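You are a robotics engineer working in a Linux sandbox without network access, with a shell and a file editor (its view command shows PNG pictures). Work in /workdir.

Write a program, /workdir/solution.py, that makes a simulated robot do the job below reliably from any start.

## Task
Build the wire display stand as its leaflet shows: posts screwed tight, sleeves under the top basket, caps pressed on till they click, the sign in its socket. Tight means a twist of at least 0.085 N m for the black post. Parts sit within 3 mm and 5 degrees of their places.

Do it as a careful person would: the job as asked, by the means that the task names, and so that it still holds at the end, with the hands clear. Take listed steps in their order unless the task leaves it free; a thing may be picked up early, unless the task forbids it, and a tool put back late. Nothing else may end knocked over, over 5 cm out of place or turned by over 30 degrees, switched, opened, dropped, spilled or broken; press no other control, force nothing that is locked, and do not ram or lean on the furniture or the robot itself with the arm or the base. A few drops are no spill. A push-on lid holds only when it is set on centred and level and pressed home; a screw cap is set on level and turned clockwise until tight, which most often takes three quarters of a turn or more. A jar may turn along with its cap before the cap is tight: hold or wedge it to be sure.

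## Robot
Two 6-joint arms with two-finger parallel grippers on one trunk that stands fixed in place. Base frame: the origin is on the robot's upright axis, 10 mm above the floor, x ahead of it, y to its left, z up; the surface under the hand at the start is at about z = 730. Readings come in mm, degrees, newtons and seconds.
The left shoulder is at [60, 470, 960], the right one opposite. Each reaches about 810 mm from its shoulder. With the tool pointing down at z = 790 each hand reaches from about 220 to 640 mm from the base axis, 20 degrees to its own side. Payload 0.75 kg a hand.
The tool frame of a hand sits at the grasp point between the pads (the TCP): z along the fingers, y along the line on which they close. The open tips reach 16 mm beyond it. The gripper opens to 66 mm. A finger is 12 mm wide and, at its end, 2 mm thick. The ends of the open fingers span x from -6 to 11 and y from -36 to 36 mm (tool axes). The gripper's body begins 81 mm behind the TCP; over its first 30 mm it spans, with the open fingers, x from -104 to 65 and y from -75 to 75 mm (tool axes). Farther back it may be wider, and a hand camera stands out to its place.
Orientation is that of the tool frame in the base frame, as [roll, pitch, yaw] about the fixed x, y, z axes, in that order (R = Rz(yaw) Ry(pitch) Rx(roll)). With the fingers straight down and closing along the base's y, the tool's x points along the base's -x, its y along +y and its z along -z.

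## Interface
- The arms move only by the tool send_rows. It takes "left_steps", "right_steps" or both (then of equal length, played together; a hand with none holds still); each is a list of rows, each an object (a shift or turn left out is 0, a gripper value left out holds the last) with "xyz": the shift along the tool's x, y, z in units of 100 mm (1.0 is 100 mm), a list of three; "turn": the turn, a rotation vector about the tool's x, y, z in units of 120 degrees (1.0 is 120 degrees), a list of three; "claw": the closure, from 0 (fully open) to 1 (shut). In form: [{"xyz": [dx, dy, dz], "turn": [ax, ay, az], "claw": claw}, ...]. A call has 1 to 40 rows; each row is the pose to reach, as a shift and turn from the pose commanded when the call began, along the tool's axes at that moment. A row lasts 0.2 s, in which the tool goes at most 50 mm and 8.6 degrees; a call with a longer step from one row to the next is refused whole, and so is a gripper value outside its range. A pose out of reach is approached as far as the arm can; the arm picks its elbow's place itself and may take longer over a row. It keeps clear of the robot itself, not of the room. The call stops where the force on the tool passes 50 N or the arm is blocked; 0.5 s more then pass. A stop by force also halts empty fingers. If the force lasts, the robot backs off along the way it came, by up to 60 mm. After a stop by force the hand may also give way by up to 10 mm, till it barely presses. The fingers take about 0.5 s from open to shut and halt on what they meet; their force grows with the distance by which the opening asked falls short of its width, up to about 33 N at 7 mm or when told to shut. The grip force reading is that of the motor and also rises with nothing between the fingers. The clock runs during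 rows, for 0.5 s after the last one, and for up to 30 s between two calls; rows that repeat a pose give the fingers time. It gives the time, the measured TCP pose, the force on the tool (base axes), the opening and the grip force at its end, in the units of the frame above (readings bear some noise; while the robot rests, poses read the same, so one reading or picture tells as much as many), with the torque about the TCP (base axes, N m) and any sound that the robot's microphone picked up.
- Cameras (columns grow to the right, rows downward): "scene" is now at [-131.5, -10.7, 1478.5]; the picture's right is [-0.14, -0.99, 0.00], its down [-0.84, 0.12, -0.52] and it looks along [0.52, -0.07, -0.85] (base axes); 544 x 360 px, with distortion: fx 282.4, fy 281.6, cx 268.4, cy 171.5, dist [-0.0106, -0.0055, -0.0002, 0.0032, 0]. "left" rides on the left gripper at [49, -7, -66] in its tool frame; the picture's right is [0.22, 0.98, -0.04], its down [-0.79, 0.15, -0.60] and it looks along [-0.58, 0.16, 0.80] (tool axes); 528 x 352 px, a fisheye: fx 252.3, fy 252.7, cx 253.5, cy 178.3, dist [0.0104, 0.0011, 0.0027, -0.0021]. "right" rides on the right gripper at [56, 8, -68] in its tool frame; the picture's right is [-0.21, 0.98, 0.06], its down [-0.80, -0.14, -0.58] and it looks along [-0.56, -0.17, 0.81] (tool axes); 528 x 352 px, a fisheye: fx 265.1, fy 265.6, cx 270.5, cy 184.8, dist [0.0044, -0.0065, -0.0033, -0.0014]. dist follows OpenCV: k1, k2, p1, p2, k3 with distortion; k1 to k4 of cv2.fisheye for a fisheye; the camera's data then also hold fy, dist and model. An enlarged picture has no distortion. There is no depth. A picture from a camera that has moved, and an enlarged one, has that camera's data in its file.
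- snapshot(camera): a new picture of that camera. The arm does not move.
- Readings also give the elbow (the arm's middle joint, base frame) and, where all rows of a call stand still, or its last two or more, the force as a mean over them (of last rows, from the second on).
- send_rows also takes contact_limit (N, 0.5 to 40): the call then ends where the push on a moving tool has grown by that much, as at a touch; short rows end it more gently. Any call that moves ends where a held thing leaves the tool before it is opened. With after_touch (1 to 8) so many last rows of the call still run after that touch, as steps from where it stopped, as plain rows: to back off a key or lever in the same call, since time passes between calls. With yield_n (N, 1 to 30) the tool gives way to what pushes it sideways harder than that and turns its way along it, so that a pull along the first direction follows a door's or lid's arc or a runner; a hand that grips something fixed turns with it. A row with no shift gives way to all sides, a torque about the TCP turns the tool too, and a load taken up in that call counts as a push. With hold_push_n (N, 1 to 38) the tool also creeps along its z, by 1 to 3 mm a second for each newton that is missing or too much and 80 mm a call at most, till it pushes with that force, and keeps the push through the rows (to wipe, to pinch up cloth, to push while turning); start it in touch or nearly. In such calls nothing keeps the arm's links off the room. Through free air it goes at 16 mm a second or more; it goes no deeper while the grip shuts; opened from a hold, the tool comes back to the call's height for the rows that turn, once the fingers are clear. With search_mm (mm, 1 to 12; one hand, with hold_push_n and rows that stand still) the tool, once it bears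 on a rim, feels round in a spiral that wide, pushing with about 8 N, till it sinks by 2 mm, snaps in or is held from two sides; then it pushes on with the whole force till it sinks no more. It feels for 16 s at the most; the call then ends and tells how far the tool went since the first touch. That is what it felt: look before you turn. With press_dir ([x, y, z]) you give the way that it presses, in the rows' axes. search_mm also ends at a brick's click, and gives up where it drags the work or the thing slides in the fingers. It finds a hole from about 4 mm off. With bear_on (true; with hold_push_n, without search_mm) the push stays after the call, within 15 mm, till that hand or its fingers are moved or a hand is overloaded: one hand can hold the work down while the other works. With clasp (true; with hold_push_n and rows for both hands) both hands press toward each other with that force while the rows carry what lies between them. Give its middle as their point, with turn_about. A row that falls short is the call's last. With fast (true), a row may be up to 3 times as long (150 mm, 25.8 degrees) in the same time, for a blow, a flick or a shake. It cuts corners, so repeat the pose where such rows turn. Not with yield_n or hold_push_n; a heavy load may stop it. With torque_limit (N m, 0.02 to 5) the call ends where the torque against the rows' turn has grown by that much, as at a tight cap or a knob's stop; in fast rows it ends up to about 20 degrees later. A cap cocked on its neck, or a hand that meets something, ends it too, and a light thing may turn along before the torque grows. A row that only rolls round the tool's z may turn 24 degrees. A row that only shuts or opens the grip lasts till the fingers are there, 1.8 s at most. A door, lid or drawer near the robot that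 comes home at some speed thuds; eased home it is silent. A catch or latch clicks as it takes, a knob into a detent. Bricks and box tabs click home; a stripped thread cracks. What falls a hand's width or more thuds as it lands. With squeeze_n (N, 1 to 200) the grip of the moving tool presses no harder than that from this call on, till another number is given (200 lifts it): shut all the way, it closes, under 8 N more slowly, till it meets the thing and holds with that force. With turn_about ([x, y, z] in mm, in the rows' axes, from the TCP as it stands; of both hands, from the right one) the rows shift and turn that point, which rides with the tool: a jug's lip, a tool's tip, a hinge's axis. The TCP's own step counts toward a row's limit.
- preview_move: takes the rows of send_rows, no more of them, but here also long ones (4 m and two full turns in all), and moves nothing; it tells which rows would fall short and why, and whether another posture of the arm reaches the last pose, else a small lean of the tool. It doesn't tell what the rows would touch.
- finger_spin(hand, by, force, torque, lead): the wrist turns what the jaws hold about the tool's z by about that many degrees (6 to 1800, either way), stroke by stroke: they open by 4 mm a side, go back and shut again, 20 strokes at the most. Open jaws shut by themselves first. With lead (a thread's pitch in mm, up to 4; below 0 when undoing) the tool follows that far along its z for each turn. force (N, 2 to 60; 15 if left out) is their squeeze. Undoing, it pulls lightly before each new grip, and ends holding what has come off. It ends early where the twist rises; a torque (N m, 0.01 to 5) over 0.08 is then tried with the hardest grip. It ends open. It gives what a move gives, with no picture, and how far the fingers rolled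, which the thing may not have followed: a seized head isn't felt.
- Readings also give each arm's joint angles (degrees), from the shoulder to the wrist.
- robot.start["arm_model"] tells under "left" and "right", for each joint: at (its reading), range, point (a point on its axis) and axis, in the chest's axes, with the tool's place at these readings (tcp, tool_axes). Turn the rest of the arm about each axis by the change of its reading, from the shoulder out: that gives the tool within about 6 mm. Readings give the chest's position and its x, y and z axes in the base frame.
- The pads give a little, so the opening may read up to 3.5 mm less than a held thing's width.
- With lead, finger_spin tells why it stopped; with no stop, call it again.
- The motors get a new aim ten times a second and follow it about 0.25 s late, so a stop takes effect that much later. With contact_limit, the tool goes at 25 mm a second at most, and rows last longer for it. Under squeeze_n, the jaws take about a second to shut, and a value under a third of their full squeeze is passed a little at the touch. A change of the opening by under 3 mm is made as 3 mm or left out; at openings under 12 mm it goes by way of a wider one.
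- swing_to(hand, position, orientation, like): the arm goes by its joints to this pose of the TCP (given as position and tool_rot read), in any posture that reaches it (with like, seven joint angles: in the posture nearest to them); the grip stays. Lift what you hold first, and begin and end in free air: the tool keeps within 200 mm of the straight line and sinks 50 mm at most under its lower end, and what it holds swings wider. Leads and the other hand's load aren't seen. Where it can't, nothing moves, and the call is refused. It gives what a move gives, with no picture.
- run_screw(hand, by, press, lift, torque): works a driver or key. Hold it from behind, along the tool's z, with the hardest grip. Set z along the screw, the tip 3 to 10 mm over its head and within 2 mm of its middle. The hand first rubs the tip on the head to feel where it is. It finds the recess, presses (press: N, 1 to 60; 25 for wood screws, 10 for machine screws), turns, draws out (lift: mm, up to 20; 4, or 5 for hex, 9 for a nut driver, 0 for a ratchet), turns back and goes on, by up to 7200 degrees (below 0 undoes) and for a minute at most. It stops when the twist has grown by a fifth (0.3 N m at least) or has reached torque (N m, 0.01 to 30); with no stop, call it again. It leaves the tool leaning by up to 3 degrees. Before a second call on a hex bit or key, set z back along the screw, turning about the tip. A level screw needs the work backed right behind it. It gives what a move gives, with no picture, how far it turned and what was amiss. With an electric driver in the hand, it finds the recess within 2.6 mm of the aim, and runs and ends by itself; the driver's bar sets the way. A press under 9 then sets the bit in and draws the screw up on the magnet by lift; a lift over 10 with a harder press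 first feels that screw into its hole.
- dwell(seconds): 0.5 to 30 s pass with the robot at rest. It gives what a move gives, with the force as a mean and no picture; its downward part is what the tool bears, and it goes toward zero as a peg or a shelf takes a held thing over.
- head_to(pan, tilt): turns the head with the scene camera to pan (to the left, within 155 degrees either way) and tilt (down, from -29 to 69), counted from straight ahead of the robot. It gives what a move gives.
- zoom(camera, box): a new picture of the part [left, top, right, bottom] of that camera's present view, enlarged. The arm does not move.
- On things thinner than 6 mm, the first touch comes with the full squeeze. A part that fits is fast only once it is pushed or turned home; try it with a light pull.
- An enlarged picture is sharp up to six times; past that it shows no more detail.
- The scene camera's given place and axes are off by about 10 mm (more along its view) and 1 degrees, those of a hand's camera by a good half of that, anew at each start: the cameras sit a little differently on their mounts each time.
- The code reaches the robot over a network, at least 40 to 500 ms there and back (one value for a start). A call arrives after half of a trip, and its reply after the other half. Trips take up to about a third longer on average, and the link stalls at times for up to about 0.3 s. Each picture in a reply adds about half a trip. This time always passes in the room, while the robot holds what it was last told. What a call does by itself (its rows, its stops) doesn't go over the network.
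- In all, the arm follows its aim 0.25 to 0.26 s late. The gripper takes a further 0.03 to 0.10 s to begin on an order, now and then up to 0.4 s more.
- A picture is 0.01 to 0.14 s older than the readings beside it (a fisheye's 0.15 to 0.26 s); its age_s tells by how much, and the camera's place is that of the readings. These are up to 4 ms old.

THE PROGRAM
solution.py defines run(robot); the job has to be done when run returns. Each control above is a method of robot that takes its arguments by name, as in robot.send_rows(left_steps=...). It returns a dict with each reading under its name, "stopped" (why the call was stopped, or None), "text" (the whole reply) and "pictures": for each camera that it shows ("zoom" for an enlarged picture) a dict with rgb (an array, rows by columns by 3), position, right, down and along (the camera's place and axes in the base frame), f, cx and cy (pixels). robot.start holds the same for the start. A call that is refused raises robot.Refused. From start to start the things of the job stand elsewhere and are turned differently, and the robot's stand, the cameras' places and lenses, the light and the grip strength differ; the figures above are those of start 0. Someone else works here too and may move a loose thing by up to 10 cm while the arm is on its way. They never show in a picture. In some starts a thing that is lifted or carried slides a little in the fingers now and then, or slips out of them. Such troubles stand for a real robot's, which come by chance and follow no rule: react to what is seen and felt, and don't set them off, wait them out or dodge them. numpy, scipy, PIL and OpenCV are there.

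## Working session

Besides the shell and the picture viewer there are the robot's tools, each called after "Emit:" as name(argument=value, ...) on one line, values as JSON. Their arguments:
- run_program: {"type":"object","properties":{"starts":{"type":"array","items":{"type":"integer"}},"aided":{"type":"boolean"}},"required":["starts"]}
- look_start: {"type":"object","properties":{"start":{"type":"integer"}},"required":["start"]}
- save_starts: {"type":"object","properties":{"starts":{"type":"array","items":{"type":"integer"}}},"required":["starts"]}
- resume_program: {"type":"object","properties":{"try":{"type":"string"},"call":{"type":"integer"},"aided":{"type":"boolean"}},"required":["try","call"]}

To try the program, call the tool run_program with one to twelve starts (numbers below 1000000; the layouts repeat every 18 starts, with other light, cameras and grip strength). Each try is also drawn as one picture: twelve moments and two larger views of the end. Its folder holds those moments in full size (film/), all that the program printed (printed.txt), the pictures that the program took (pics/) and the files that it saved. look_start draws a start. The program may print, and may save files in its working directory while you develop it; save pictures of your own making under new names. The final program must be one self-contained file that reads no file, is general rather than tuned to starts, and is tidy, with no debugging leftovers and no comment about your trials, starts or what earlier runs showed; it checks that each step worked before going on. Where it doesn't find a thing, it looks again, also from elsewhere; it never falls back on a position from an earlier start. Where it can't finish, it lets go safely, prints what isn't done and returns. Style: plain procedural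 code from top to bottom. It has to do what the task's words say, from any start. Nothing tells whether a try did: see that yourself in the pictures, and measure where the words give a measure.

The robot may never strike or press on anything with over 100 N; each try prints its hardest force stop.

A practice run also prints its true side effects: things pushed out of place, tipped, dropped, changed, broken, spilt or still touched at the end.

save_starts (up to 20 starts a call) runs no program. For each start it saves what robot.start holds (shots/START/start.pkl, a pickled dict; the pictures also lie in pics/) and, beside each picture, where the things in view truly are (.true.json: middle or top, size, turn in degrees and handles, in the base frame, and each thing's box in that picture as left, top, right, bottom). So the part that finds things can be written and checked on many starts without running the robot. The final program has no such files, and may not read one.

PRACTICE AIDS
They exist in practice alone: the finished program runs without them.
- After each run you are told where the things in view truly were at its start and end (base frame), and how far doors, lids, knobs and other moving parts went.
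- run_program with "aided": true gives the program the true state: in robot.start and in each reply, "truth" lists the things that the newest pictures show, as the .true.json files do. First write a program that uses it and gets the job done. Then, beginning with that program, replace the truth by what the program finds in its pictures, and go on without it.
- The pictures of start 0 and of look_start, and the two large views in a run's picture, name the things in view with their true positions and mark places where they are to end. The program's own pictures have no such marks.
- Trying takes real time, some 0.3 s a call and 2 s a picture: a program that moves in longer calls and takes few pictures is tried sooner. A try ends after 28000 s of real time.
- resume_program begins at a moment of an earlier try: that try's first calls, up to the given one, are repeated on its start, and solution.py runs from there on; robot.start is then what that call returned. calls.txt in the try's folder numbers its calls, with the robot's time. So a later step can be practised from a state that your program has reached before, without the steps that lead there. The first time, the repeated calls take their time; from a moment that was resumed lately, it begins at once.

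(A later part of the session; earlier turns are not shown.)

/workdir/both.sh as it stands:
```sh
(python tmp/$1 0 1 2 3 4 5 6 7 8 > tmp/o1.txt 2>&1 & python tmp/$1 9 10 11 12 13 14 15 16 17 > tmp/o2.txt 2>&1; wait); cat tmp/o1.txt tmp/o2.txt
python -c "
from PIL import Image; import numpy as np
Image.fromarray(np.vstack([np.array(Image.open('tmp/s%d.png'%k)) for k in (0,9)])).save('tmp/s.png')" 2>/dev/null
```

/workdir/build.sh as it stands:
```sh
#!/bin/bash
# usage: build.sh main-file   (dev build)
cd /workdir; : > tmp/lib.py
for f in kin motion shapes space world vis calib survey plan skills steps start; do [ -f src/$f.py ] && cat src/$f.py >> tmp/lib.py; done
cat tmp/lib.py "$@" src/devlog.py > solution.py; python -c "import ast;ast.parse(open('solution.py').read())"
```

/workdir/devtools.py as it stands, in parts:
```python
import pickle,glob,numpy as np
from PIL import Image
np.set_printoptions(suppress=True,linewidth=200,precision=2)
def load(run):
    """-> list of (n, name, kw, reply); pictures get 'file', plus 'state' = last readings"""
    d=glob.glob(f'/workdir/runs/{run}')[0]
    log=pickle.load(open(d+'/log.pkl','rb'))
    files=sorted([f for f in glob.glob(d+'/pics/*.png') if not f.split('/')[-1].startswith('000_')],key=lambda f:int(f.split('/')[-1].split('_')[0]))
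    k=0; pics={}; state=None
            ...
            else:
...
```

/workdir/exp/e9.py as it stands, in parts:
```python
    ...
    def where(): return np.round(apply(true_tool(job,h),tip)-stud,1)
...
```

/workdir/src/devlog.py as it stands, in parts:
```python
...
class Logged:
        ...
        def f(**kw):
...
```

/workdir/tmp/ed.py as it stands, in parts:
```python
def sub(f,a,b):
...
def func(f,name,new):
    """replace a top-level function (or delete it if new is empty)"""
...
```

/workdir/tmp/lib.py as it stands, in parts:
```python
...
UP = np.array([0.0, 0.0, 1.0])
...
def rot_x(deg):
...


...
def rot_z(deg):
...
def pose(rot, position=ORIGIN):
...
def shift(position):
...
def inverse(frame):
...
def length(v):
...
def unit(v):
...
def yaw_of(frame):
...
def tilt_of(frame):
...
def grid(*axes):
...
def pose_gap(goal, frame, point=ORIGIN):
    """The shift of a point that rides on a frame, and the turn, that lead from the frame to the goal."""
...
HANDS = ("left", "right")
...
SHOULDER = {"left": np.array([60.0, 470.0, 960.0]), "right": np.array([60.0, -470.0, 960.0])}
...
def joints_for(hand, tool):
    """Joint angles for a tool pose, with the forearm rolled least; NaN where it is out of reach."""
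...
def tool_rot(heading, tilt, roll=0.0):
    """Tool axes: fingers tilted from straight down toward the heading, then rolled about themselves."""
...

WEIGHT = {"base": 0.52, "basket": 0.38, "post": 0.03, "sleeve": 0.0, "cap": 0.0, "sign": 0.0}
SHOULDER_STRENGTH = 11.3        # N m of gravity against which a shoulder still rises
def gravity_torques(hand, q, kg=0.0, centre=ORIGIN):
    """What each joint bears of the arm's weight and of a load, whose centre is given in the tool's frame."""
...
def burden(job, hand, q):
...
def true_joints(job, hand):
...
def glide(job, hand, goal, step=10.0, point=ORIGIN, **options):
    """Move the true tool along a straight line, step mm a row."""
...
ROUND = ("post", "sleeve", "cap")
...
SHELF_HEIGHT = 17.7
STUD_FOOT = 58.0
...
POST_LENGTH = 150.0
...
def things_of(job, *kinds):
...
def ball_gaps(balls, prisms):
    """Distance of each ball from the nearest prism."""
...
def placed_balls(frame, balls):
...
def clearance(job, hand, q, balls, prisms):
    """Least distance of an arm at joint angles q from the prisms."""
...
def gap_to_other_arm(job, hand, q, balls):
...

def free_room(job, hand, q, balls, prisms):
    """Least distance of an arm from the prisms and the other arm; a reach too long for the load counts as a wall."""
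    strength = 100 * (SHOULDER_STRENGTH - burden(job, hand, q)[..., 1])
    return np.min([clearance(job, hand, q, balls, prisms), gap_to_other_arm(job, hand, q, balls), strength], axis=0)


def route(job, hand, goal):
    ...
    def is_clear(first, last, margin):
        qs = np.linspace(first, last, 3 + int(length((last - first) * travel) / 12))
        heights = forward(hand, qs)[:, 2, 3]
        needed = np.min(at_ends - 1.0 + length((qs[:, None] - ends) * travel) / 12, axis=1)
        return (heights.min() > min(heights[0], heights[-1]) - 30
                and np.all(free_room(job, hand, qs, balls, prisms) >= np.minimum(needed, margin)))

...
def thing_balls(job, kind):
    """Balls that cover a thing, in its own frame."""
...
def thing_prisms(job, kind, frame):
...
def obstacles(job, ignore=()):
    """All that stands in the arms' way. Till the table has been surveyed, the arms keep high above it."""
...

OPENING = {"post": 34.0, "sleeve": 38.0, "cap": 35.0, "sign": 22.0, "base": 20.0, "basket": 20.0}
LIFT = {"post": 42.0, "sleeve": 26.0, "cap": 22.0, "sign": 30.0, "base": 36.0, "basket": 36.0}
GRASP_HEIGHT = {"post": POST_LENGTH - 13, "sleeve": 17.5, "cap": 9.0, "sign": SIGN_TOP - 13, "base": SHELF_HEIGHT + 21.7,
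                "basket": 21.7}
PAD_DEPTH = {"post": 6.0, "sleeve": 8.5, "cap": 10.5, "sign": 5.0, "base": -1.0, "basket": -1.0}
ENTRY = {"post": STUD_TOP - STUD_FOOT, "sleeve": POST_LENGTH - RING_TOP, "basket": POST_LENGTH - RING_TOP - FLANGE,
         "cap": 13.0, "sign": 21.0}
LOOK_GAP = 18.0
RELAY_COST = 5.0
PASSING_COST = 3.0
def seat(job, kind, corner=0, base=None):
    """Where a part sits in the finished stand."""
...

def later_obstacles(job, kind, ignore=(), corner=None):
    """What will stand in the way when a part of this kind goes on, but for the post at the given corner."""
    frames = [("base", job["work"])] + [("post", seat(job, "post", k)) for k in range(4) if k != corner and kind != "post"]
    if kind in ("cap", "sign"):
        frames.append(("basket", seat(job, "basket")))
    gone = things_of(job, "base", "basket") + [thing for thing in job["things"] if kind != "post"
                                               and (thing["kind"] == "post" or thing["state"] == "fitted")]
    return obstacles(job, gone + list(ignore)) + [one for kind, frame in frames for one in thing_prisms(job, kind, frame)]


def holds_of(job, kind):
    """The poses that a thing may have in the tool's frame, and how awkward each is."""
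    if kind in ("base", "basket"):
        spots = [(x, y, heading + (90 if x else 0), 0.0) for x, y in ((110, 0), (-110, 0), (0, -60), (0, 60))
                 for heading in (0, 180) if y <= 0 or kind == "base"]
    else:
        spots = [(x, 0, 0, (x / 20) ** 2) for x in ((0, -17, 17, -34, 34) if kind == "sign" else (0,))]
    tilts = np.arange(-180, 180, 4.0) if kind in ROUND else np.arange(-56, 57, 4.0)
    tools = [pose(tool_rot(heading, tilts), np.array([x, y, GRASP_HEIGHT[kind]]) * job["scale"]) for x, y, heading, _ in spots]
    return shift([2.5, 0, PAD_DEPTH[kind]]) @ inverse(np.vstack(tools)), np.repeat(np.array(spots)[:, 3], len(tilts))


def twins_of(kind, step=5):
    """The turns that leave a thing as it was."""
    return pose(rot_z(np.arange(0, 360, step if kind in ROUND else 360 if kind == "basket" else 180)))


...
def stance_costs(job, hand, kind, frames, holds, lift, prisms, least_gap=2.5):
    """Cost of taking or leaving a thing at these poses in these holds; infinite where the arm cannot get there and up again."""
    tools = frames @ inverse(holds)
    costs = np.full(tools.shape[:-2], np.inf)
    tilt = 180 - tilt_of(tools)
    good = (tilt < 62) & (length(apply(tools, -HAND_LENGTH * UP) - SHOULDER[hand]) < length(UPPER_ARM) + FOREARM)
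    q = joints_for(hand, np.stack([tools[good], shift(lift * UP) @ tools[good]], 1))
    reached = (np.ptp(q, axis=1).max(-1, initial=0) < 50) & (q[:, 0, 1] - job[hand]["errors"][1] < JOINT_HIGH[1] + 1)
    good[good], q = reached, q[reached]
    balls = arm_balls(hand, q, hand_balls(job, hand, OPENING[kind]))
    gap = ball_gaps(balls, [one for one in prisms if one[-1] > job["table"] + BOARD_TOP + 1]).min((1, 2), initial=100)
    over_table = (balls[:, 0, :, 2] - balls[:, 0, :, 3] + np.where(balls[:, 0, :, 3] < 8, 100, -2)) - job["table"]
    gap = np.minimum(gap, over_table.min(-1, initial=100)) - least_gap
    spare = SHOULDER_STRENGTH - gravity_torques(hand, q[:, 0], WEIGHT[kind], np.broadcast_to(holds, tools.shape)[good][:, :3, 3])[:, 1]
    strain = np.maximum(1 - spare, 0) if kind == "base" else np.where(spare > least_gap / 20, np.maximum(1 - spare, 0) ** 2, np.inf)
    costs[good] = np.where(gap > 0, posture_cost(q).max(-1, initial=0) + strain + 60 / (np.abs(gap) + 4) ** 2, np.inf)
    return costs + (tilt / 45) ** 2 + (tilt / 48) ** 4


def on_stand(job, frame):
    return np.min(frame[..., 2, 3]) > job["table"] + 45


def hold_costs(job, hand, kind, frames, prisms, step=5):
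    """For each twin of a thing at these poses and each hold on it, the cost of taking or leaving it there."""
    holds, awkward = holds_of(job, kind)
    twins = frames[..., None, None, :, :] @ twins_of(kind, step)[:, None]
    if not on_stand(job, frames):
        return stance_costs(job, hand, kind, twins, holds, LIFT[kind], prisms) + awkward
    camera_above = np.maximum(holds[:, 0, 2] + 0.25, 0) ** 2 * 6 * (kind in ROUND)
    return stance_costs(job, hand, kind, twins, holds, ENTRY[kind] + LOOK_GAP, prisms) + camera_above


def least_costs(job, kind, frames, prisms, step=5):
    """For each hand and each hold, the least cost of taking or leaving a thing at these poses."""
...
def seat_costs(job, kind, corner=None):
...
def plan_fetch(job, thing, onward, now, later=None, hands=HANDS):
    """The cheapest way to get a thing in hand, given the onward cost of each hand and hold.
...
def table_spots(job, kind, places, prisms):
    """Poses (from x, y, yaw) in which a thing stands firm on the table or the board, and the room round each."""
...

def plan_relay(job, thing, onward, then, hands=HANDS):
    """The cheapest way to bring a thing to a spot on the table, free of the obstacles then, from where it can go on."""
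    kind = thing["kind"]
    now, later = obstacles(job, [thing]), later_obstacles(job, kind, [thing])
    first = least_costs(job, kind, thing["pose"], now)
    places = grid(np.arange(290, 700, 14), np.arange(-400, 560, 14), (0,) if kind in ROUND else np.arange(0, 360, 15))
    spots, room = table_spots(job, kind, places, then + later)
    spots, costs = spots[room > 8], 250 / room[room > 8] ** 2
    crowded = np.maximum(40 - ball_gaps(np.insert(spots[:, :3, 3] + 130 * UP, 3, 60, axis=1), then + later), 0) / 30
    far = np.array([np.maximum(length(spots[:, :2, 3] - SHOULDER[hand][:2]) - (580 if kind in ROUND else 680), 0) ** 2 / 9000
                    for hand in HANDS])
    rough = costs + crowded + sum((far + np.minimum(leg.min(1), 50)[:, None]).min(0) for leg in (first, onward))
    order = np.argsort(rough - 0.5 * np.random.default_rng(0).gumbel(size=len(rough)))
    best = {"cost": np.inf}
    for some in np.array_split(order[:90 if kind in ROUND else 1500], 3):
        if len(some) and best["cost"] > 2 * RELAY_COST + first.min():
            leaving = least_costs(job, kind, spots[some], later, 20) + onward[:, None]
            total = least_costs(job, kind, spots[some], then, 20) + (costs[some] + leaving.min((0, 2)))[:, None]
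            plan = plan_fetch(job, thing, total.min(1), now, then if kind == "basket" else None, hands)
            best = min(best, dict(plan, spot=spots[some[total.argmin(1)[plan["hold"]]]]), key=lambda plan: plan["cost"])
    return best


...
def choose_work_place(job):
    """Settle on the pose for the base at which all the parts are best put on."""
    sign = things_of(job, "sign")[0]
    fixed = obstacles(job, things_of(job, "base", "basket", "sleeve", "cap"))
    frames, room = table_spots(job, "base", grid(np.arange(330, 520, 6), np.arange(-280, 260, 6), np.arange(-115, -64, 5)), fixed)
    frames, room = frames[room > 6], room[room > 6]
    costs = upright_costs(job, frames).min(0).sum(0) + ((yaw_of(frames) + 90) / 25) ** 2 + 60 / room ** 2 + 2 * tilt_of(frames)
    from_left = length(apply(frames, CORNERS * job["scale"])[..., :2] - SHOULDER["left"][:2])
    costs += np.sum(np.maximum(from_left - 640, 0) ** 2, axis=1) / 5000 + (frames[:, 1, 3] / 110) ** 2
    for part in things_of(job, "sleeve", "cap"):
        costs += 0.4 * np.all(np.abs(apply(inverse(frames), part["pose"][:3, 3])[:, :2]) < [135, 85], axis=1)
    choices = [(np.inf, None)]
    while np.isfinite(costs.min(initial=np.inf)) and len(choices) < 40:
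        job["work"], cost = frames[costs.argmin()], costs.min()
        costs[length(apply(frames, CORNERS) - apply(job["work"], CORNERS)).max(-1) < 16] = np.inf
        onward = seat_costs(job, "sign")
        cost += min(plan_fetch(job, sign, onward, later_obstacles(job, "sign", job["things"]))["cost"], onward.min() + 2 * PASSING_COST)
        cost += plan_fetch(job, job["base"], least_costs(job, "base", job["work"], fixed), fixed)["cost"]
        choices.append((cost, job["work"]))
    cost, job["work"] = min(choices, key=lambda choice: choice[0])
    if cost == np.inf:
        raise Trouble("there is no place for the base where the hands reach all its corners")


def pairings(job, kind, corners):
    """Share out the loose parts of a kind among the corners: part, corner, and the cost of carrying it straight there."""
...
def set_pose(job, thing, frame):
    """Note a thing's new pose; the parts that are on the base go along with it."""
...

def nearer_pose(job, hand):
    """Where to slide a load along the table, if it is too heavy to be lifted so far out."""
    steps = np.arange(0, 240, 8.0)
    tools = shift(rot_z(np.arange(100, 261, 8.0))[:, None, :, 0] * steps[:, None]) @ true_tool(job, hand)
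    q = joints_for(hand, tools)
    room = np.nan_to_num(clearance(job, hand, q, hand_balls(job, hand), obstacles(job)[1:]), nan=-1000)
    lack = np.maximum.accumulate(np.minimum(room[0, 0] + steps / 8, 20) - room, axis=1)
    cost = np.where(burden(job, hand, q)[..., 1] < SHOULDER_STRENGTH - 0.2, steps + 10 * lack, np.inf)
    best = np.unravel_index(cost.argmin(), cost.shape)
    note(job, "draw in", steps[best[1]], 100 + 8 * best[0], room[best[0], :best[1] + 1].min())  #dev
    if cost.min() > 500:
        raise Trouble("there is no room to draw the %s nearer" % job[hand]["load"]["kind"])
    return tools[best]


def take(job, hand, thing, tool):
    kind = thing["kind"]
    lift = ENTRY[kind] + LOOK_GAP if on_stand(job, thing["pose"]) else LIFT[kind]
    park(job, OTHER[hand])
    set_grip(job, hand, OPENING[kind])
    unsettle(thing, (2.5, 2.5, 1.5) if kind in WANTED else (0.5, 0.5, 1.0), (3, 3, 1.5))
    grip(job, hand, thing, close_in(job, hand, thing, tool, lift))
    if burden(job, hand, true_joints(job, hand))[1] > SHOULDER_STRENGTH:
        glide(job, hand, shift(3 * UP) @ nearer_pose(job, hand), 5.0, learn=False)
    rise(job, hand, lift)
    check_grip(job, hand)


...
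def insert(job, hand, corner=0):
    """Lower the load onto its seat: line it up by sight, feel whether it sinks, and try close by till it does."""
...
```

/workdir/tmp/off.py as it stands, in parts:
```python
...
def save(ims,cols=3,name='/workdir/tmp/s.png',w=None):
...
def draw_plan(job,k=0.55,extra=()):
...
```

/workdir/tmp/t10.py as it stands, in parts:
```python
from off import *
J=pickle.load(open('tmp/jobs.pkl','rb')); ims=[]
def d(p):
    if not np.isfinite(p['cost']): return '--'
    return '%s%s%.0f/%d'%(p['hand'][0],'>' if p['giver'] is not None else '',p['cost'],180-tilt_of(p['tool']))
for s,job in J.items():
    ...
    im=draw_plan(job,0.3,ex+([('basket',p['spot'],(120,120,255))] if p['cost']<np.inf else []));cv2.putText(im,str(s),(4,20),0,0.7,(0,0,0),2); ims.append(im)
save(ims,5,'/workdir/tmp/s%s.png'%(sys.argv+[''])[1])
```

View /workdir/tmp/s.png

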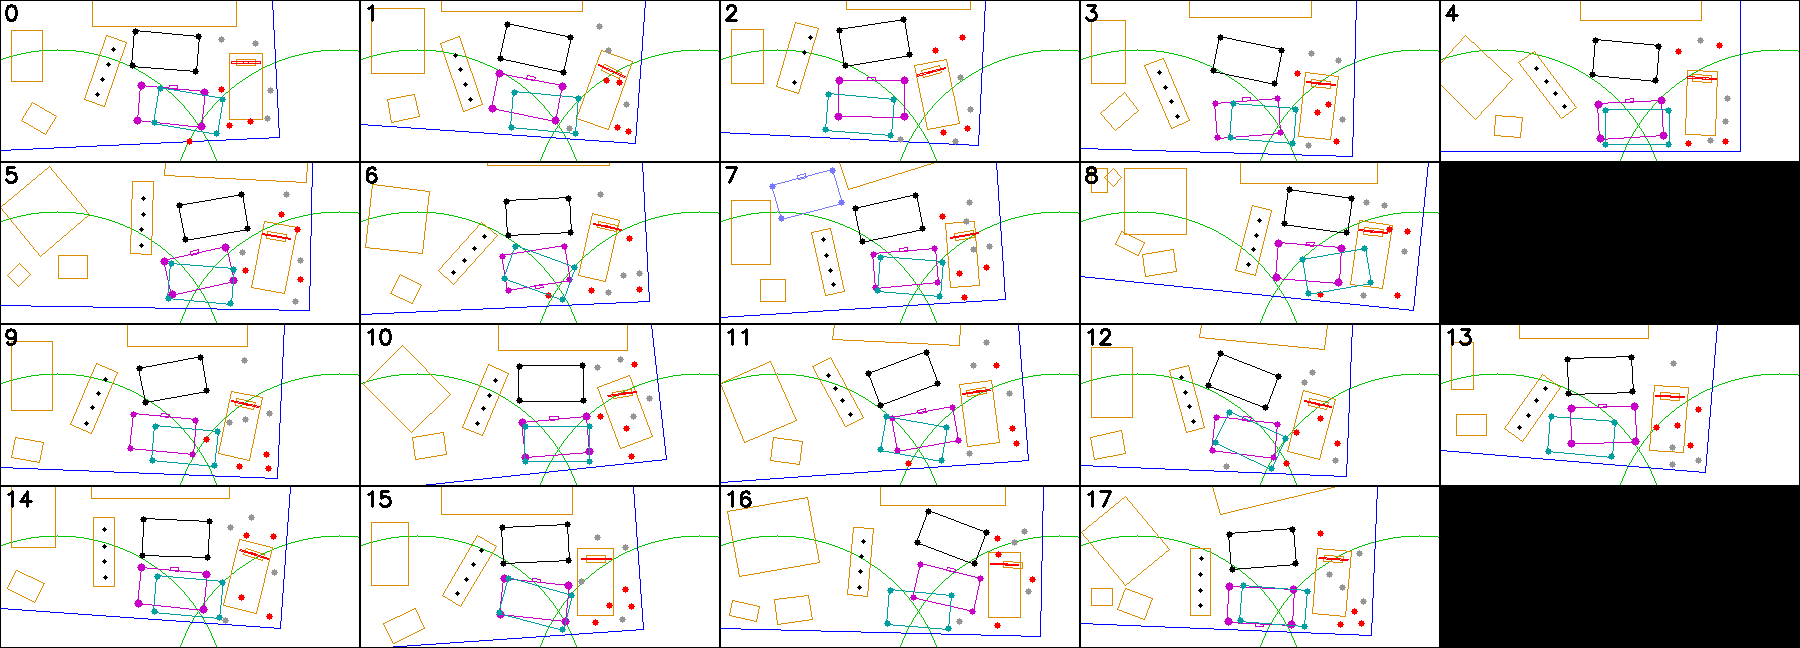

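```bash
cd /workdir/tmp
cat > e.py <<'E'
from ed import *
sub('plan','np.arange(-400, 560, 14)','np.arange(-400, 460, 14)')
sub('motion','"base": 0.52, ','"base": 0.0, ')
func('space','free_room','''
def free_room(job, hand, q, balls, prisms):
    return np.minimum(clearance(job, hand, q, balls, prisms), gap_to_other_arm(job, hand, q, balls))
''')
sub('space','''        return (heights.min() > min(heights[0], heights[-1]) - 30
''','''        too_heavy = last[1] < first[1] - 1 and burden(job, hand, qs[-len(qs) // 2:])[:, 1].max() > SHOULDER_STRENGTH
        return (heights.min() > min(heights[0], heights[-1]) - 30 and not too_heavy
''')
sub('plan','''    strain = np.maximum(1 - spare, 0) if kind == "base" else np.where(spare > least_gap / 20, np.maximum(1 - spare, 0) ** 2, np.inf)
''','''    strain = 3 * np.maximum(1 - spare, 0) ** 2
''')
func('plan','on_stand','''
def lift_of(job, kind, frames):
    """How far a thing has to go straight up from these poses to be free."""
    height = np.min(frames[..., 2, 3]) - job["table"]
    if kind == "basket" and height > 25 and np.min(length(frames[..., :2, 3] - job["work"][:2, 3])) < 60:
        return (STUD_FOOT + POST_LENGTH) * job["scale"] + LOOK_GAP - height
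    return ENTRY[kind] + LOOK_GAP if height > 45 else LIFT[kind]
''')
func('plan','hold_costs','''
def hold_costs(job, hand, kind, frames, prisms, step=5):
    """For each twin of a thing at these poses and each hold on it, the cost of taking or leaving it there."""
    holds, awkward = holds_of(job, kind)
    if kind in ROUND and np.min(frames[..., 2, 3]) > job["table"] + 45:
        awkward = np.maximum(holds[:, 0, 2] + 0.25, 0) ** 2 * 6
    twins = frames[..., None, None, :, :] @ twins_of(kind, step)[:, None]
    return stance_costs(job, hand, kind, twins, holds, lift_of(job, kind, frames), prisms) + awkward
''')
func('plan','later_obstacles','''
def later_obstacles(job, kind, ignore=(), corner=None):
    """What will stand in the way when a part of this kind goes on, but for the post at the given corner."""
    frames = [("base", job["work"])] + [("post", seat(job, "post", k)) for k in range(4) if k != corner and kind != "post"]
    if kind == "basket":
        frames += [("sleeve", seat(job, "sleeve", k)) for k in range(4)]
    else:
        frames.append(("basket", seat(job, "basket") if kind in ("cap", "sign") else job["work"] @ job["parking"]))
    gone = things_of(job, "base", "basket") + [thing for thing in job["things"] if kind != "post"
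                                               and (thing["kind"] == "post" or thing["state"] == "fitted")]
    return obstacles(job, gone + list(ignore)) + [one for kind, frame in frames for one in thing_prisms(job, kind, frame)]
''')
func('plan','plan_relay','''
def plan_relay(job, thing, onward, reserved=()):
    """The cheapest way to bring a small part to a spot on the table from where it can go on."""
    kind = thing["kind"]
    now, later = obstacles(job, [thing]), later_obstacles(job, kind, [thing])
    first = least_costs(job, kind, thing["pose"], now)
    spots, room = table_spots(job, kind, grid(np.arange(290, 700, 14), np.arange(-400, 460, 14), (0,)), now + later + list(reserved))
    spots, costs = spots[room > 8], 250 / room[room > 8] ** 2
    crowded = np.maximum(40 - ball_gaps(np.insert(spots[:, :3, 3] + 130 * UP, 3, 60, axis=1), now + later), 0) / 30
    far = np.array([np.maximum(length(spots[:, :2, 3] - SHOULDER[hand][:2]) - 580, 0) ** 2 / 9000 for hand in HANDS])
    rough = costs + crowded + sum((far + np.minimum(leg.min(1), 50)[:, None]).min(0) for leg in (first, onward))
    order = np.argsort(rough - 0.5 * np.random.default_rng(0).gumbel(size=len(rough)))
    best = {"cost": np.inf}
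    for some in np.array_split(order[:120], 4):
        if len(some) and best["cost"] > RELAY_COST + first.min():
            leaving = least_costs(job, kind, spots[some], later, 20) + onward[:, None]
            total = least_costs(job, kind, spots[some], now, 20) + (costs[some] + leaving.min((0, 2)))[:, None]
            plan = plan_fetch(job, thing, total.min(1), now)
            best = min(best, dict(plan, spot=spots[some[total.argmin(1)[plan["hold"]]]]), key=lambda plan: plan["cost"])
    return best


def plan_parking(job):
    """The cheapest way to lay the basket across the base, such that it can later be lifted out and set on the posts."""
    basket = job["basket"]
    turn, y = grid((-90, 90), (0, -10, -20)).T
    parkings = pose(rot_z(turn), np.outer(y, [0, 1, 0]) + UP * (SHELF_HEIGHT + 23.5) * job["scale"])
    now, spots = obstacles(job, [basket]), job["base"]["pose"] @ parkings
    leaving = least_costs(job, "basket", job["work"] @ parkings, later_obstacles(job, "basket")) + seat_costs(job, "basket")[:, None]
    total = least_costs(job, "basket", spots, now) + leaving.min((0, 2))[:, None]
    plan = plan_fetch(job, basket, total.min(1), now)
    return dict(plan, spot=spots[total.argmin(1)[plan["hold"]]])


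def plan_slide(job, prisms):
    """The way along the table by which the base, with the basket on it, is best slid to its work place, and the hold for it."""
    base = job["base"]
    gap, share = pose_gap(job["work"], base["pose"]), np.linspace(0, 1, 21)
    aside, turn = grid(np.arange(-60, 61, 10), np.arange(-20, 21, 5)).T[..., None] * 4 * share * (1 - share)
    paths = pose(rot_z(yaw_of(base["pose"]) + gap[5] * share + turn),
                 base["pose"][:3, 3] + np.outer(share, gap[:3]) + aside[..., None] * unit(np.cross(UP, gap[:3])))
    balls = np.vstack([thing_balls(job, "base"), placed_balls(job["parking"], thing_balls(job, "basket"))])
    room = ball_gaps(placed_balls(paths, balls), prisms[1:]).min(-1)
    room = (room + np.maximum(16 - room[0, 0] - 80 * share, 0)).min(1)
    costs = np.where(room > 3, 60 / room ** 2, np.inf) + (aside[:, 10] / 60) ** 2 + (turn[:, 10] / 20) ** 2
    path = paths[costs.argmin()]
    on_the_way = least_costs(job, "base", path[4::4], prisms).max(1) + costs.min()
    plan = plan_fetch(job, base, on_the_way, prisms + thing_prisms(job, "basket", base["pose"] @ job["parking"]))
    return dict(plan, path=path)
''')
sub('plan','''        cost += plan_fetch(job, job["base"], least_costs(job, "base", job["work"], fixed), fixed)["cost"]
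''','''        cost += plan_slide(job, fixed)["cost"]
''')
sub('plan','''        cost += min(plan_fetch(job, sign, onward, later_obstacles(job, "sign", job["things"]))["cost"], onward.min() + 2 * PASSING_COST)
''','''        cost += min(plan_fetch(job, sign, onward, later_obstacles(job, "sign", job["things"]))["cost"], onward.min() + 10 * PASSING_COST)
''')
sub('plan','''    sign = things_of(job, "sign")[0]
''','''    sign = things_of(job, "sign")[0]
    job["parking"] = pose(rot_z(90.0), UP * (SHELF_HEIGHT + 23.5) * job["scale"])
''')
sub('plan','''if y <= 0 or kind == "base"]''','''if y == 0 or (y < 0 and kind == "basket")]''')
sub('plan','''360 if kind == "basket" else 180''','''180 if kind == "sign" else 360''')
func('skills','nearer_pose','')
sub('skills','''    if burden(job, hand, true_joints(job, hand))[1] > SHOULDER_STRENGTH:
        glide(job, hand, shift(3 * UP) @ nearer_pose(job, hand), 5.0, learn=False)
''','')
sub('skills','''ENTRY[kind] + LOOK_GAP if on_stand(job, thing["pose"]) else LIFT[kind]''','lift_of(job, kind, thing["pose"])')
E
python e.py; cd ..; ./build.sh
cat > tmp/t7.py <<'E'
from off import *
J=pickle.load(open('tmp/jobs.pkl','rb')); ims=[]
def d(p):
    if not np.isfinite(p['cost']): return '--'
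    return '%s%s%.0f/%d'%(p['hand'][0],'>' if p['giver'] is not None else '',p['cost'],180-tilt_of(p['tool']))
def load(h,tool,fr): return '%.1f'%gravity_torques(h,joints_for(h,tool),.38,(inverse(tool)@fr)[:3,3])[1]
for s,job in J.items():
    if len(sys.argv)>1 and str(s) not in sys.argv: continue
    t0=time.time(); old=[(t,t['pose']) for t in job['things']]; o=[]; ex=[]
    try:
        choose_work_place(job); f=job['work']; o=[f[:2,3].round(),yaw_of(f).round(),tilt_of(f).round(1)]; ex=[('base',f,(0,160,160))]
        sg=things_of(job,'sign')[0]; P=later_obstacles(job,'sign',job['things']); B=job['basket']
        o+=['sign',d(plan_fetch(job,sg,seat_costs(job,'sign'),P,P))]
        p=plan_parking(job); o+=['park',d(p),load(p['hand'],p['tool'],B['pose']),load(p['hand'],p['spot']@inverse(B['pose'])@p['tool'],p['spot'])]
        job['parking']=inverse(job['base']['pose'])@p['spot']; B['pose']=p['spot']; B['state']='placed'; ex.append(('basket',f@job['parking'],(120,120,255)))
        p=plan_slide(job,obstacles(job,things_of(job,'base','basket','sleeve','cap'))); o+=['slide',d(p)]
        swept=[one for fr in p['path'][::2] for one in thing_prisms(job,'basket',fr)]
        for phase in (0,1):
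            for kind in ('sleeve','cap'):
                if phase: o.append(kind)
                for part,k,c in pairings(job,kind,range(4)):
                    inway=ball_gaps(placed_balls(part['pose'],thing_balls(job,kind)),swept).min()<8
                    if (c>1.5*RELAY_COST if phase else inway):
                        p=plan_relay(job,part,seat_costs(job,kind,k),swept*(1-phase)); o.append('%.0f%s:%s'%(c,'*'*(1-phase),d(p)))
                        if p['cost']<(c if phase else np.inf): part['pose']=p['spot']; ex.append((kind,p['spot'],(0,0,255) if kind=='sleeve' else (255,150,0)))
                    elif phase: o.append('%.0f'%c)
            set_pose(job,job['base'],f)
        o+=['post']+['%.0f'%c for _,k,c in pairings(job,'post',[0,3,1,2][:len(things_of(job,'post'))])]
        p=plan_fetch(job,B,seat_costs(job,'basket'),later_obstacles(job,'basket')); o+=['basket',d(p),load(p['hand'],p['tool'],B['pose'])]
    except Trouble as e: o.append(str(e))
    print(s,*o,'%.0fs'%(time.time()-t0),flush=True)
    for t,q in old: t['pose']=q
    ims.append(draw_plan(job,0.3,ex)); cv2.putText(ims[-1],str(s),(4,20),0,0.7,(0,0,0),2)
save(ims,5,'/workdir/tmp/s%s.png'%(sys.argv+[''])[1])
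E
./both.sh t7.py
```

```text
0 there is no place for the base where the hands reach all its corners 2s
1 [414.  44.] -95.0 0.0 sign -- park l6/12 10.7 11.4 slide -- inf*:l1/4 sleeve 8:r13/48 2 0 2 cap 1 inf:r9/12 1 5 post 0 0 2 0 basket l1/0 9.6 14s
2 [408. 194.] -95.0 0.0 sign l6/40 park l3/23 10.5 10.8 slide l1/12 4*:l0/0 sleeve 1 0 1 3 cap 6 4 inf:-- 1 post 0 0 0 basket l0/0 7.0 7s
3 [384.  56.] -100.0 0.0 sign r3/32 park l2/8 9.0 10.5 slide l3/8 sleeve 5 4 1 1 cap 6 1 5 1 post 1 0 0 0 basket l1/3 8.5 6s
4 [372. -10.] -95.0 0.0 sign r1/16 park l7/15 10.2 11.5 slide l3/24 sleeve 3 1 0 1 cap 3 1 1 3 post 0 1 3 0 basket l1/12 9.9 6s
5 [384. -10.] -95.0 0.0 sign r1/20 park r8/3 11.0 11.5 slide -- 1*:r1/8 5*:r4/0 sleeve 0 1 4 1 cap 4 2 3 1 post 0 0 3 1 basket r1/3 10.4 9s
6 [390. 158.] -85.0 0.0 sign -- park l5/28 10.2 11.2 slide l6/20 inf*:l1/0 sleeve 4 1 4 inf:r5/36 cap 0 4 2 1 post 0 0 0 0 basket l1/3 7.9 11s
7 [414.  32.] -100.0 0.0 sign r3/32 park l3/15 10.5 10.9 slide l2/0 sleeve 7 1 4 2 cap 4 3 5 1 post 2 0 0 0 basket l1/0 9.4 4s
8 there is no place for the base where the hands reach all its corners 3s
9 [372.  56.] -95.0 0.0 sign r3/32 park l5/19 9.9 11.1 slide l3/4 inf*:l1/8 sleeve 1 8:r6/12 1 3 cap 2 2 0 3 post 0 0 0 1 basket l1/4 8.9 11s
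10 [402.   2.] -95.0 0.0 sign r2/28 park l7/15 10.6 11.5 slide r3/28 sleeve 5 2 0 2 cap 1 3 4 3 post 0 1 3 0 basket l1/0 10.2 6s
11 [408.   2.] -95.0 0.0 sign r2/28 park l13/15 11.3 11.9 slide l4/8 sleeve 1 2 4 1 cap 8:-- 2 1 2 post 0 1 4 0 basket l1/0 10.3 6s
12 [402.  92.] -115.0 0.0 sign r5/32 park l2/16 10.7 10.6 slide l3/16 sleeve 6 3 inf:-- 2 cap 1 inf:l1/0 inf:r1/4 2 post 0 0 0 0 basket l1/8 8.0 12s
13 there is no place for the base where the hands reach all its corners 1s
14 [420.  32.] -95.0 0.0 sign -- park l5/12 10.3 11.2 slide l5/12 8*:l1/16 sleeve 0 4 2 4 cap 1 3 4 inf:r11/19 post 1 0 0 3 basket l1/3 9.9 10s
15 [396.  74.] -105.0 0.0 sign r3/36 park l3/12 9.8 11.0 slide -- 2*:r1/4 sleeve 0 inf:r7/19 inf:r6/20 0 cap 7 1 0 3 post 1 0 0 0 basket l1/0 8.2 9s
16 [390.   8.] -95.0 0.0 sign r2/24 park r5/28 10.0 11.0 slide r2/0 sleeve 4 2 2 0 cap 7 2 1 1 post 0 1 0 2 basket r1/4 10.5 6s
17 [390.  14.] -95.0 0.0 sign r2/28 park l4/15 9.9 11.0 slide l1/8 sleeve 0 3 5 2 cap 0 6 3 2 post 0 1 0 3 basket r1/8 10.4 6s
```

View /workdir/tmp/s.png

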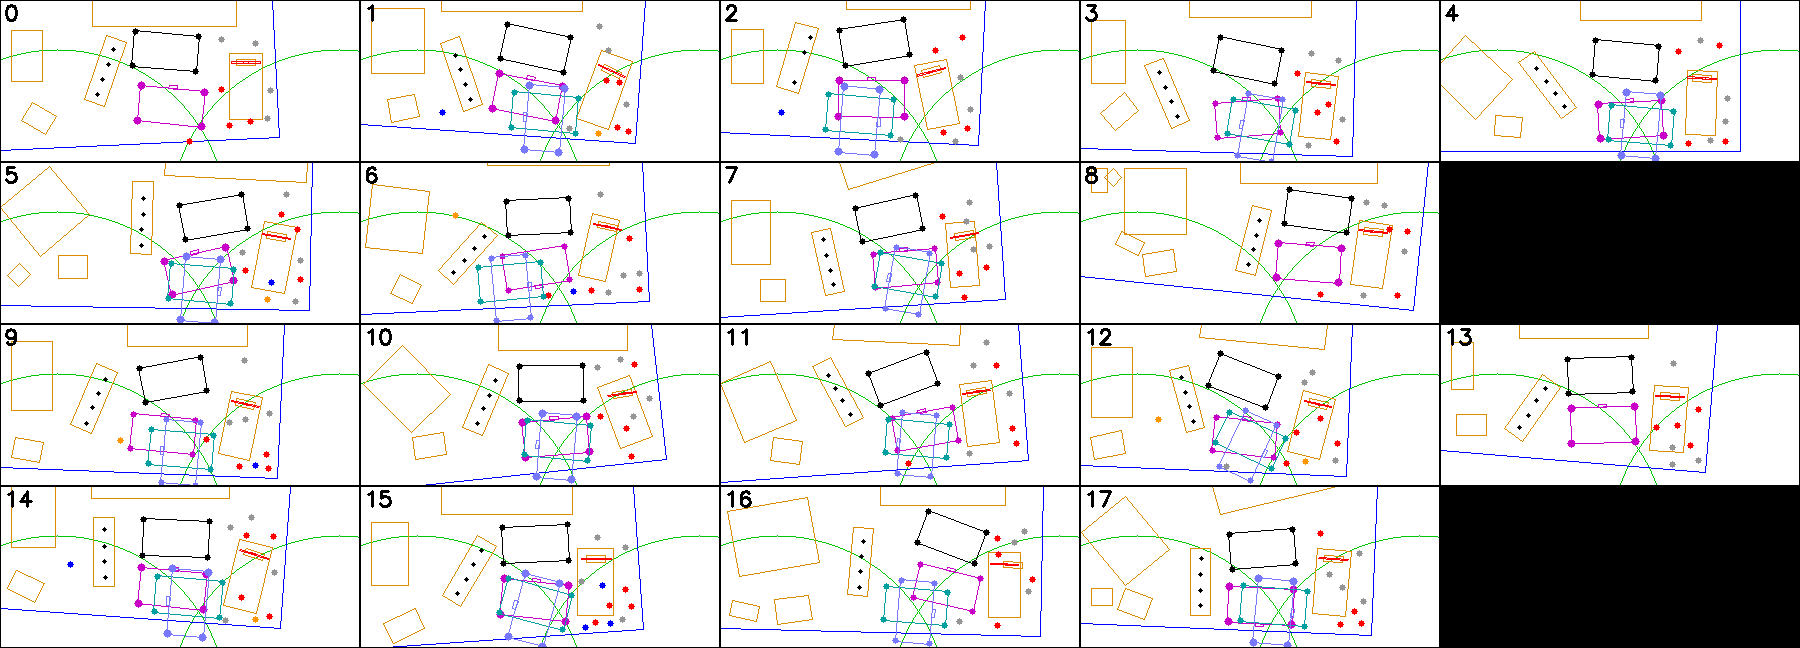

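```bash
cd /workdir/tmp && cat > e.py <<'E'
from ed import *
sub('plan','"base": 20.0, "basket": 20.0}','"base": 16.0, "basket": 18.0}')
sub('plan','"base": -1.0, "basket": -1.0}','"base": 7.5, "basket": -1.0}')
sub('plan','"base": 36.0, "basket": 36.0}','"base": 30.0, "basket": 36.0}')
func('plan','holds_of','''
def holds_of(job, kind):
    """The poses that a thing may have in the tool's frame, and how awkward each is."""
    if kind in ROUND:
        ways = grid((0,), (0,), (0,), np.arange(-60, 61, 4), (0,))
    elif kind == "sign":
        ways = grid((0, -19, 19, -38, 38), (0,), (0,), np.arange(-56, 57, 4), (0,))
    elif kind == "base":
        ways = grid((-110, 110), (0,), (0, 180), np.arange(-48, 49, 8), np.arange(-30, 31, 10))
    else:
        ways = np.vstack([grid(xs, (y,), headings, np.arange(-52, 53, 4), (0,))
                          for xs, y, headings in (((-110, 110), 0, (0, 180)), ((0,), -60, (90, 270)))])
    x, y, heading, tilt, lean = ways.T
    tools = pose(rot_z(heading) @ rot_x(lean) @ tool_rot(0, tilt), np.stack([x, y, 0 * x + GRASP_HEIGHT[kind]], -1) * job["scale"])
    return shift([2.5, 0, PAD_DEPTH[kind]]) @ inverse(tools), (kind == "sign") * (x / 25) ** 2 + (lean / 22) ** 2
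''')
func('plan','hold_costs','''
def hold_costs(job, hand, kind, frames, prisms, step=5, wanted=True):
    """For each twin of a thing at these poses and each wanted hold on it, the cost of taking or leaving it there."""
    holds, awkward = holds_of(job, kind)
    holds[~np.broadcast_to(wanted, len(holds))] = np.nan
    if kind in ROUND and np.min(frames[..., 2, 3]) > job["table"] + 45:
        awkward = np.maximum(np.nan_to_num(holds[:, 0, 2]) + 0.25, 0) ** 2 * 6
    twins = frames[..., None, None, :, :] @ twins_of(kind, step)[:, None]
    return stance_costs(job, hand, kind, twins, holds, lift_of(job, kind, frames), prisms) + awkward
''')
func('plan','plan_slide','''
def plan_slide(job, prisms):
    """The way along the table by which the base, with the basket on it, is best slid to its work place, and the hold for it."""
    start = job["base"]["pose"]
    gap, share = pose_gap(job["work"], start), np.linspace(0, 1, 21)
    aside, turn = grid(np.arange(-60, 61, 10), np.arange(-20, 21, 5)).T[..., None] * 4 * share * (1 - share)
    paths = pose(rot_z(yaw_of(start) + gap[5] * share + turn),
                 start[:3, 3] + np.outer(share, gap[:3]) + aside[..., None] * unit(np.cross(UP, gap[:3])))
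    balls = np.vstack([thing_balls(job, "base"), placed_balls(job["parking"], thing_balls(job, "basket"))])
    room = ball_gaps(placed_balls(paths, balls), prisms[1:]).min(-1)
    room = (room + np.maximum(16 - room[0, 0] - 80 * share, 0)).min(1)
    costs = np.where(room > 3, 60 / room ** 2, np.inf) + (aside[:, 10] / 60) ** 2 + (turn[:, 10] / 20) ** 2
    some, plans = np.argsort(costs)[:16], []
    for hand in HANDS:
        ends = sum(hold_costs(job, hand, "base", end, prisms + thing_prisms(job, "basket", end @ job["parking"]))[0]
                   for end in (start, job["work"]))
        between = hold_costs(job, hand, "base", paths[some, 4:-1:4], prisms, wanted=ends < np.sort(ends)[30]).max((1, 2))
        total = (ends + between) / 2 + costs[some, None]
        path, hold = np.unravel_index(total.argmin(), total.shape)
        plans.append({"cost": total.min(), "hand": hand, "tool": start @ inverse(holds_of(job, "base")[0][hold]), "path": paths[some[path]]})
    return min(plans, key=lambda plan: plan["cost"])
''')
sub('plan','''    job["parking"] = pose(rot_z(90.0), UP * (SHELF_HEIGHT + 23.5) * job["scale"])
''','')
sub('plan','''        cost += plan_slide(job, fixed)["cost"]
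        choices.append((cost, job["work"]))
    cost, job["work"] = min''','''        if cost + 3 < min(choice[0] for choice in choices):
            parking = plan_parking(job)
            job["parking"] = inverse(job["base"]["pose"]) @ parking["spot"]
            choices.append((cost + parking["cost"] / 4 + plan_slide(job, fixed)["cost"], job["work"], job["parking"]))
    cost, job["work"], job["parking"] = min''')
sub('plan','choices = [(np.inf, None)]','choices = [(np.inf, None, None)]')
sub('plan','while np.isfinite(costs.min(initial=np.inf)) and len(choices) < 40:','while costs.min(initial=np.inf) + 3 < min(choice[0] for choice in choices) and len(choices) < 30:')
E
python e.py; cd ..; ./build.sh
sed -i "s/if (c>1.5\*RELAY_COST if phase else inway):/inway|=least_costs(job,kind,part['pose'],later_obstacles(job,kind,[part])).min()>7+least_costs(job,kind,part['pose'],obstacles(job,[part])).min()\n                    if (c>1.5*RELAY_COST if phase else inway):/" tmp/t7.py
./both.sh t7.py
```

```text
0 there is no place for the base where the hands reach all its corners 4s
1 there is no place for the base where the hands reach all its corners 1s
2 there is no place for the base where the hands reach all its corners 5s
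3 there is no place for the base where the hands reach all its corners 6s
4 there is no place for the base where the hands reach all its corners 6s
5 there is no place for the base where the hands reach all its corners 6s
6 there is no place for the base where the hands reach all its corners 4s
7 there is no place for the base where the hands reach all its corners 4s
8 there is no place for the base where the hands reach all its corners 6s
9 there is no place for the base where the hands reach all its corners 6s
10 there is no place for the base where the hands reach all its corners 5s
11 there is no place for the base where the hands reach all its corners 5s
12 there is no place for the base where the hands reach all its corners 4s
13 there is no place for the base where the hands reach all its corners 2s
14 there is no place for the base where the hands reach all its corners 1s
15 there is no place for the base where the hands reach all its corners 4s
16 there is no place for the base where the hands reach all its corners 6s
17 there is no place for the base where the hands reach all its corners 5s
```

```bash
cd /workdir/tmp && cat > e.py <<'E'
from ed import *
func('plan','hold_costs','''
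def hold_costs(job, hand, kind, frames, prisms, step=5):
    """For each twin of a thing at these poses and each hold on it, the cost of taking or leaving it there."""
    holds, awkward = holds_of(job, kind)
    if kind in ROUND and np.min(frames[..., 2, 3]) > job["table"] + 45:
        awkward = np.maximum(holds[:, 0, 2] + 0.25, 0) ** 2 * 6
    twins = frames[..., None, None, :, :] @ twins_of(kind, step)[:, None]
    return stance_costs(job, hand, kind, twins, holds, lift_of(job, kind, frames), prisms) + awkward
''')
sub('plan','''        between = hold_costs(job, hand, "base", paths[some, 4:-1:4], prisms, wanted=ends < np.sort(ends)[30]).max((1, 2))
        total = (ends + between) / 2 + costs[some, None]
''','''        holds = holds_of(job, "base")[0][np.argsort(ends)[:30]]
        between = stance_costs(job, hand, "base", paths[some, 4:-1:4, None], holds, 0.0, prisms).max(1)
        total = (np.sort(ends)[:30] + between) / 2 + costs[some, None]
''')
sub('plan','inverse(holds_of(job, "base")[0][hold]), "path"','inverse(holds[hold]), "path"')
E
python e.py; cd ..; ./build.sh; ./both.sh t7.py
```

```text
Traceback (most recent call last):
  File "/workdir/tmp/t7.py", line 16, in <module>
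    p=plan_slide(job,obstacles(job,things_of(job,'base','basket','sleeve','cap'))); o+=['slide',d(p)]
                                                                                                ~^^^
  File "/workdir/tmp/t7.py", line 5, in d
    return '%s%s%.0f/%d'%(p['hand'][0],'>' if p['giver'] is not None else '',p['cost'],180-tilt_of(p['tool']))
                                              ~^^^^^^^^^
KeyError: 'giver'
Traceback (most recent call last):
  File "/workdir/tmp/t7.py", line 16, in <module>
    p=plan_slide(job,obstacles(job,things_of(job,'base','basket','sleeve','cap'))); o+=['slide',d(p)]
                                                                                                ~^^^
  File "/workdir/tmp/t7.py", line 5, in d
    return '%s%s%.0f/%d'%(p['hand'][0],'>' if p['giver'] is not None else '',p['cost'],180-tilt_of(p['tool']))
                                              ~^^^^^^^^^
KeyError: 'giver'
```

```bash
cd /workdir; sed -i "s/p\['giver'\]/p.get('giver')/" tmp/t7.py; ./both.sh t7.py
```

```text
0 [420.  32.] -100.0 0.0 sign r5/36 park l2/16 9.3 10.8 slide l2/20 inf*:l4/36 sleeve inf:-- 2 3 5 cap 2 5 1 1 post 0 0 2 0 basket l0/0 9.7 7s
1 [414.  44.] -95.0 0.0 sign -- park l5/12 9.9 11.3 slide l3/21 inf*:l1/4 sleeve 8:r13/48 2 0 2 cap 1 inf:r9/12 1 5 post 0 0 2 0 basket l1/3 9.6 16s
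2 [408. 194.] -95.0 0.0 sign l6/40 park l3/15 8.8 11.0 slide l1/10 4*:l0/0 sleeve 1 0 1 3 cap 6 4 inf:-- 1 post 0 0 0 basket l0/0 9.9 8s
3 [372.  44.] -90.0 0.0 sign r3/32 park l1/8 8.5 10.5 slide l1/10 sleeve 6 3 1 1 cap 3 1 6 1 post 1 0 0 0 basket l1/3 9.4 6s
4 [378.  32.] -90.0 0.0 sign r3/28 park l4/20 9.1 11.1 slide l1/12 sleeve 5 1 0 2 cap 1 5 1 2 post 2 0 0 0 basket l1/8 9.7 7s
5 [390. -10.] -90.0 0.0 sign r2/24 park r3/19 10.2 10.8 slide r2/20 2*:r1/8 5*:r4/0 sleeve 0 1 4 1 cap 4 1 3 2 post 0 0 3 1 basket r1/3 10.1 10s
6 [420.  62.] -110.0 0.0 sign r3/32 park l7/20 9.0 11.3 slide l2/10 inf*:l1/0 sleeve 4 0 7 4 cap 0 3 1 2 post 0 0 0 1 basket l2/23 9.9 7s
7 [402.  20.] -90.0 0.0 sign r3/32 park l4/20 9.4 11.1 slide l1/8 sleeve 6 1 2 2 cap 5 4 1 1 post 3 1 0 0 basket l1/3 10.1 5s
8 there is no place for the base where the hands reach all its corners 6s
9 [378.  38.] -90.0 0.0 sign r3/32 park l5/20 8.7 11.3 slide l1/8 inf*:l1/8 sleeve 2 7 1 2 cap 1 2 0 4 post 0 0 1 0 basket l1/3 9.5 8s
10 [390.   2.] -90.0 0.0 sign r2/28 park l6/23 9.2 11.3 slide l1/12 sleeve 2 4 0 2 cap 1 3 3 2 post 0 1 3 0 basket l1/3 10.3 6s
11 [408.   2.] -95.0 0.0 sign r2/28 park r10/36 9.9 11.6 slide l1/8 sleeve 1 2 4 1 cap 8:-- 2 1 2 post 0 1 4 0 basket r1/4 10.5 6s
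12 [402.  92.] -115.0 0.0 sign r5/32 park l1/8 8.9 10.5 slide l3/10 inf*:l0/0 sleeve 6 3 0 2 cap 1 inf:l1/0 inf:r1/4 2 post 0 0 0 0 basket l1/8 8.6 15s
13 [414. 188.] -95.0 0.0 sign -- park l2/16 9.1 10.7 slide l2/12 sleeve 2 2 4 1 cap 2 4 1 9:r1/0 post 0 0 0 0 basket l0/0 10.1 12s
14 [426.  32.] -100.0 0.0 sign r>13/32 park l4/20 9.4 11.1 slide l2/12 9*:l1/16 sleeve 0 5 2 4 cap 1 3 5 inf:r7/19 post 0 0 0 3 basket l0/0 9.7 12s
15 [396.  74.] -105.0 0.0 sign r3/36 park l3/20 8.9 10.9 slide l3/12 2*:r1/4 sleeve 0 inf:r7/19 inf:r6/20 0 cap 7 1 0 3 post 1 0 0 0 basket l0/0 8.5 10s
16 [384.  26.] -90.0 0.0 sign r3/28 park r6/19 8.6 11.4 slide r1/8 sleeve 1 5 2 0 cap 7 2 1 1 post 0 0 0 2 basket r1/4 10.6 6s
17 [396.  32.] -95.0 0.0 sign r3/32 park l7/12 8.9 11.4 slide l0/8 sleeve 1 6 4 2 cap 1 7 3 2 post 0 0 0 2 basket r2/8 10.9 5s
```

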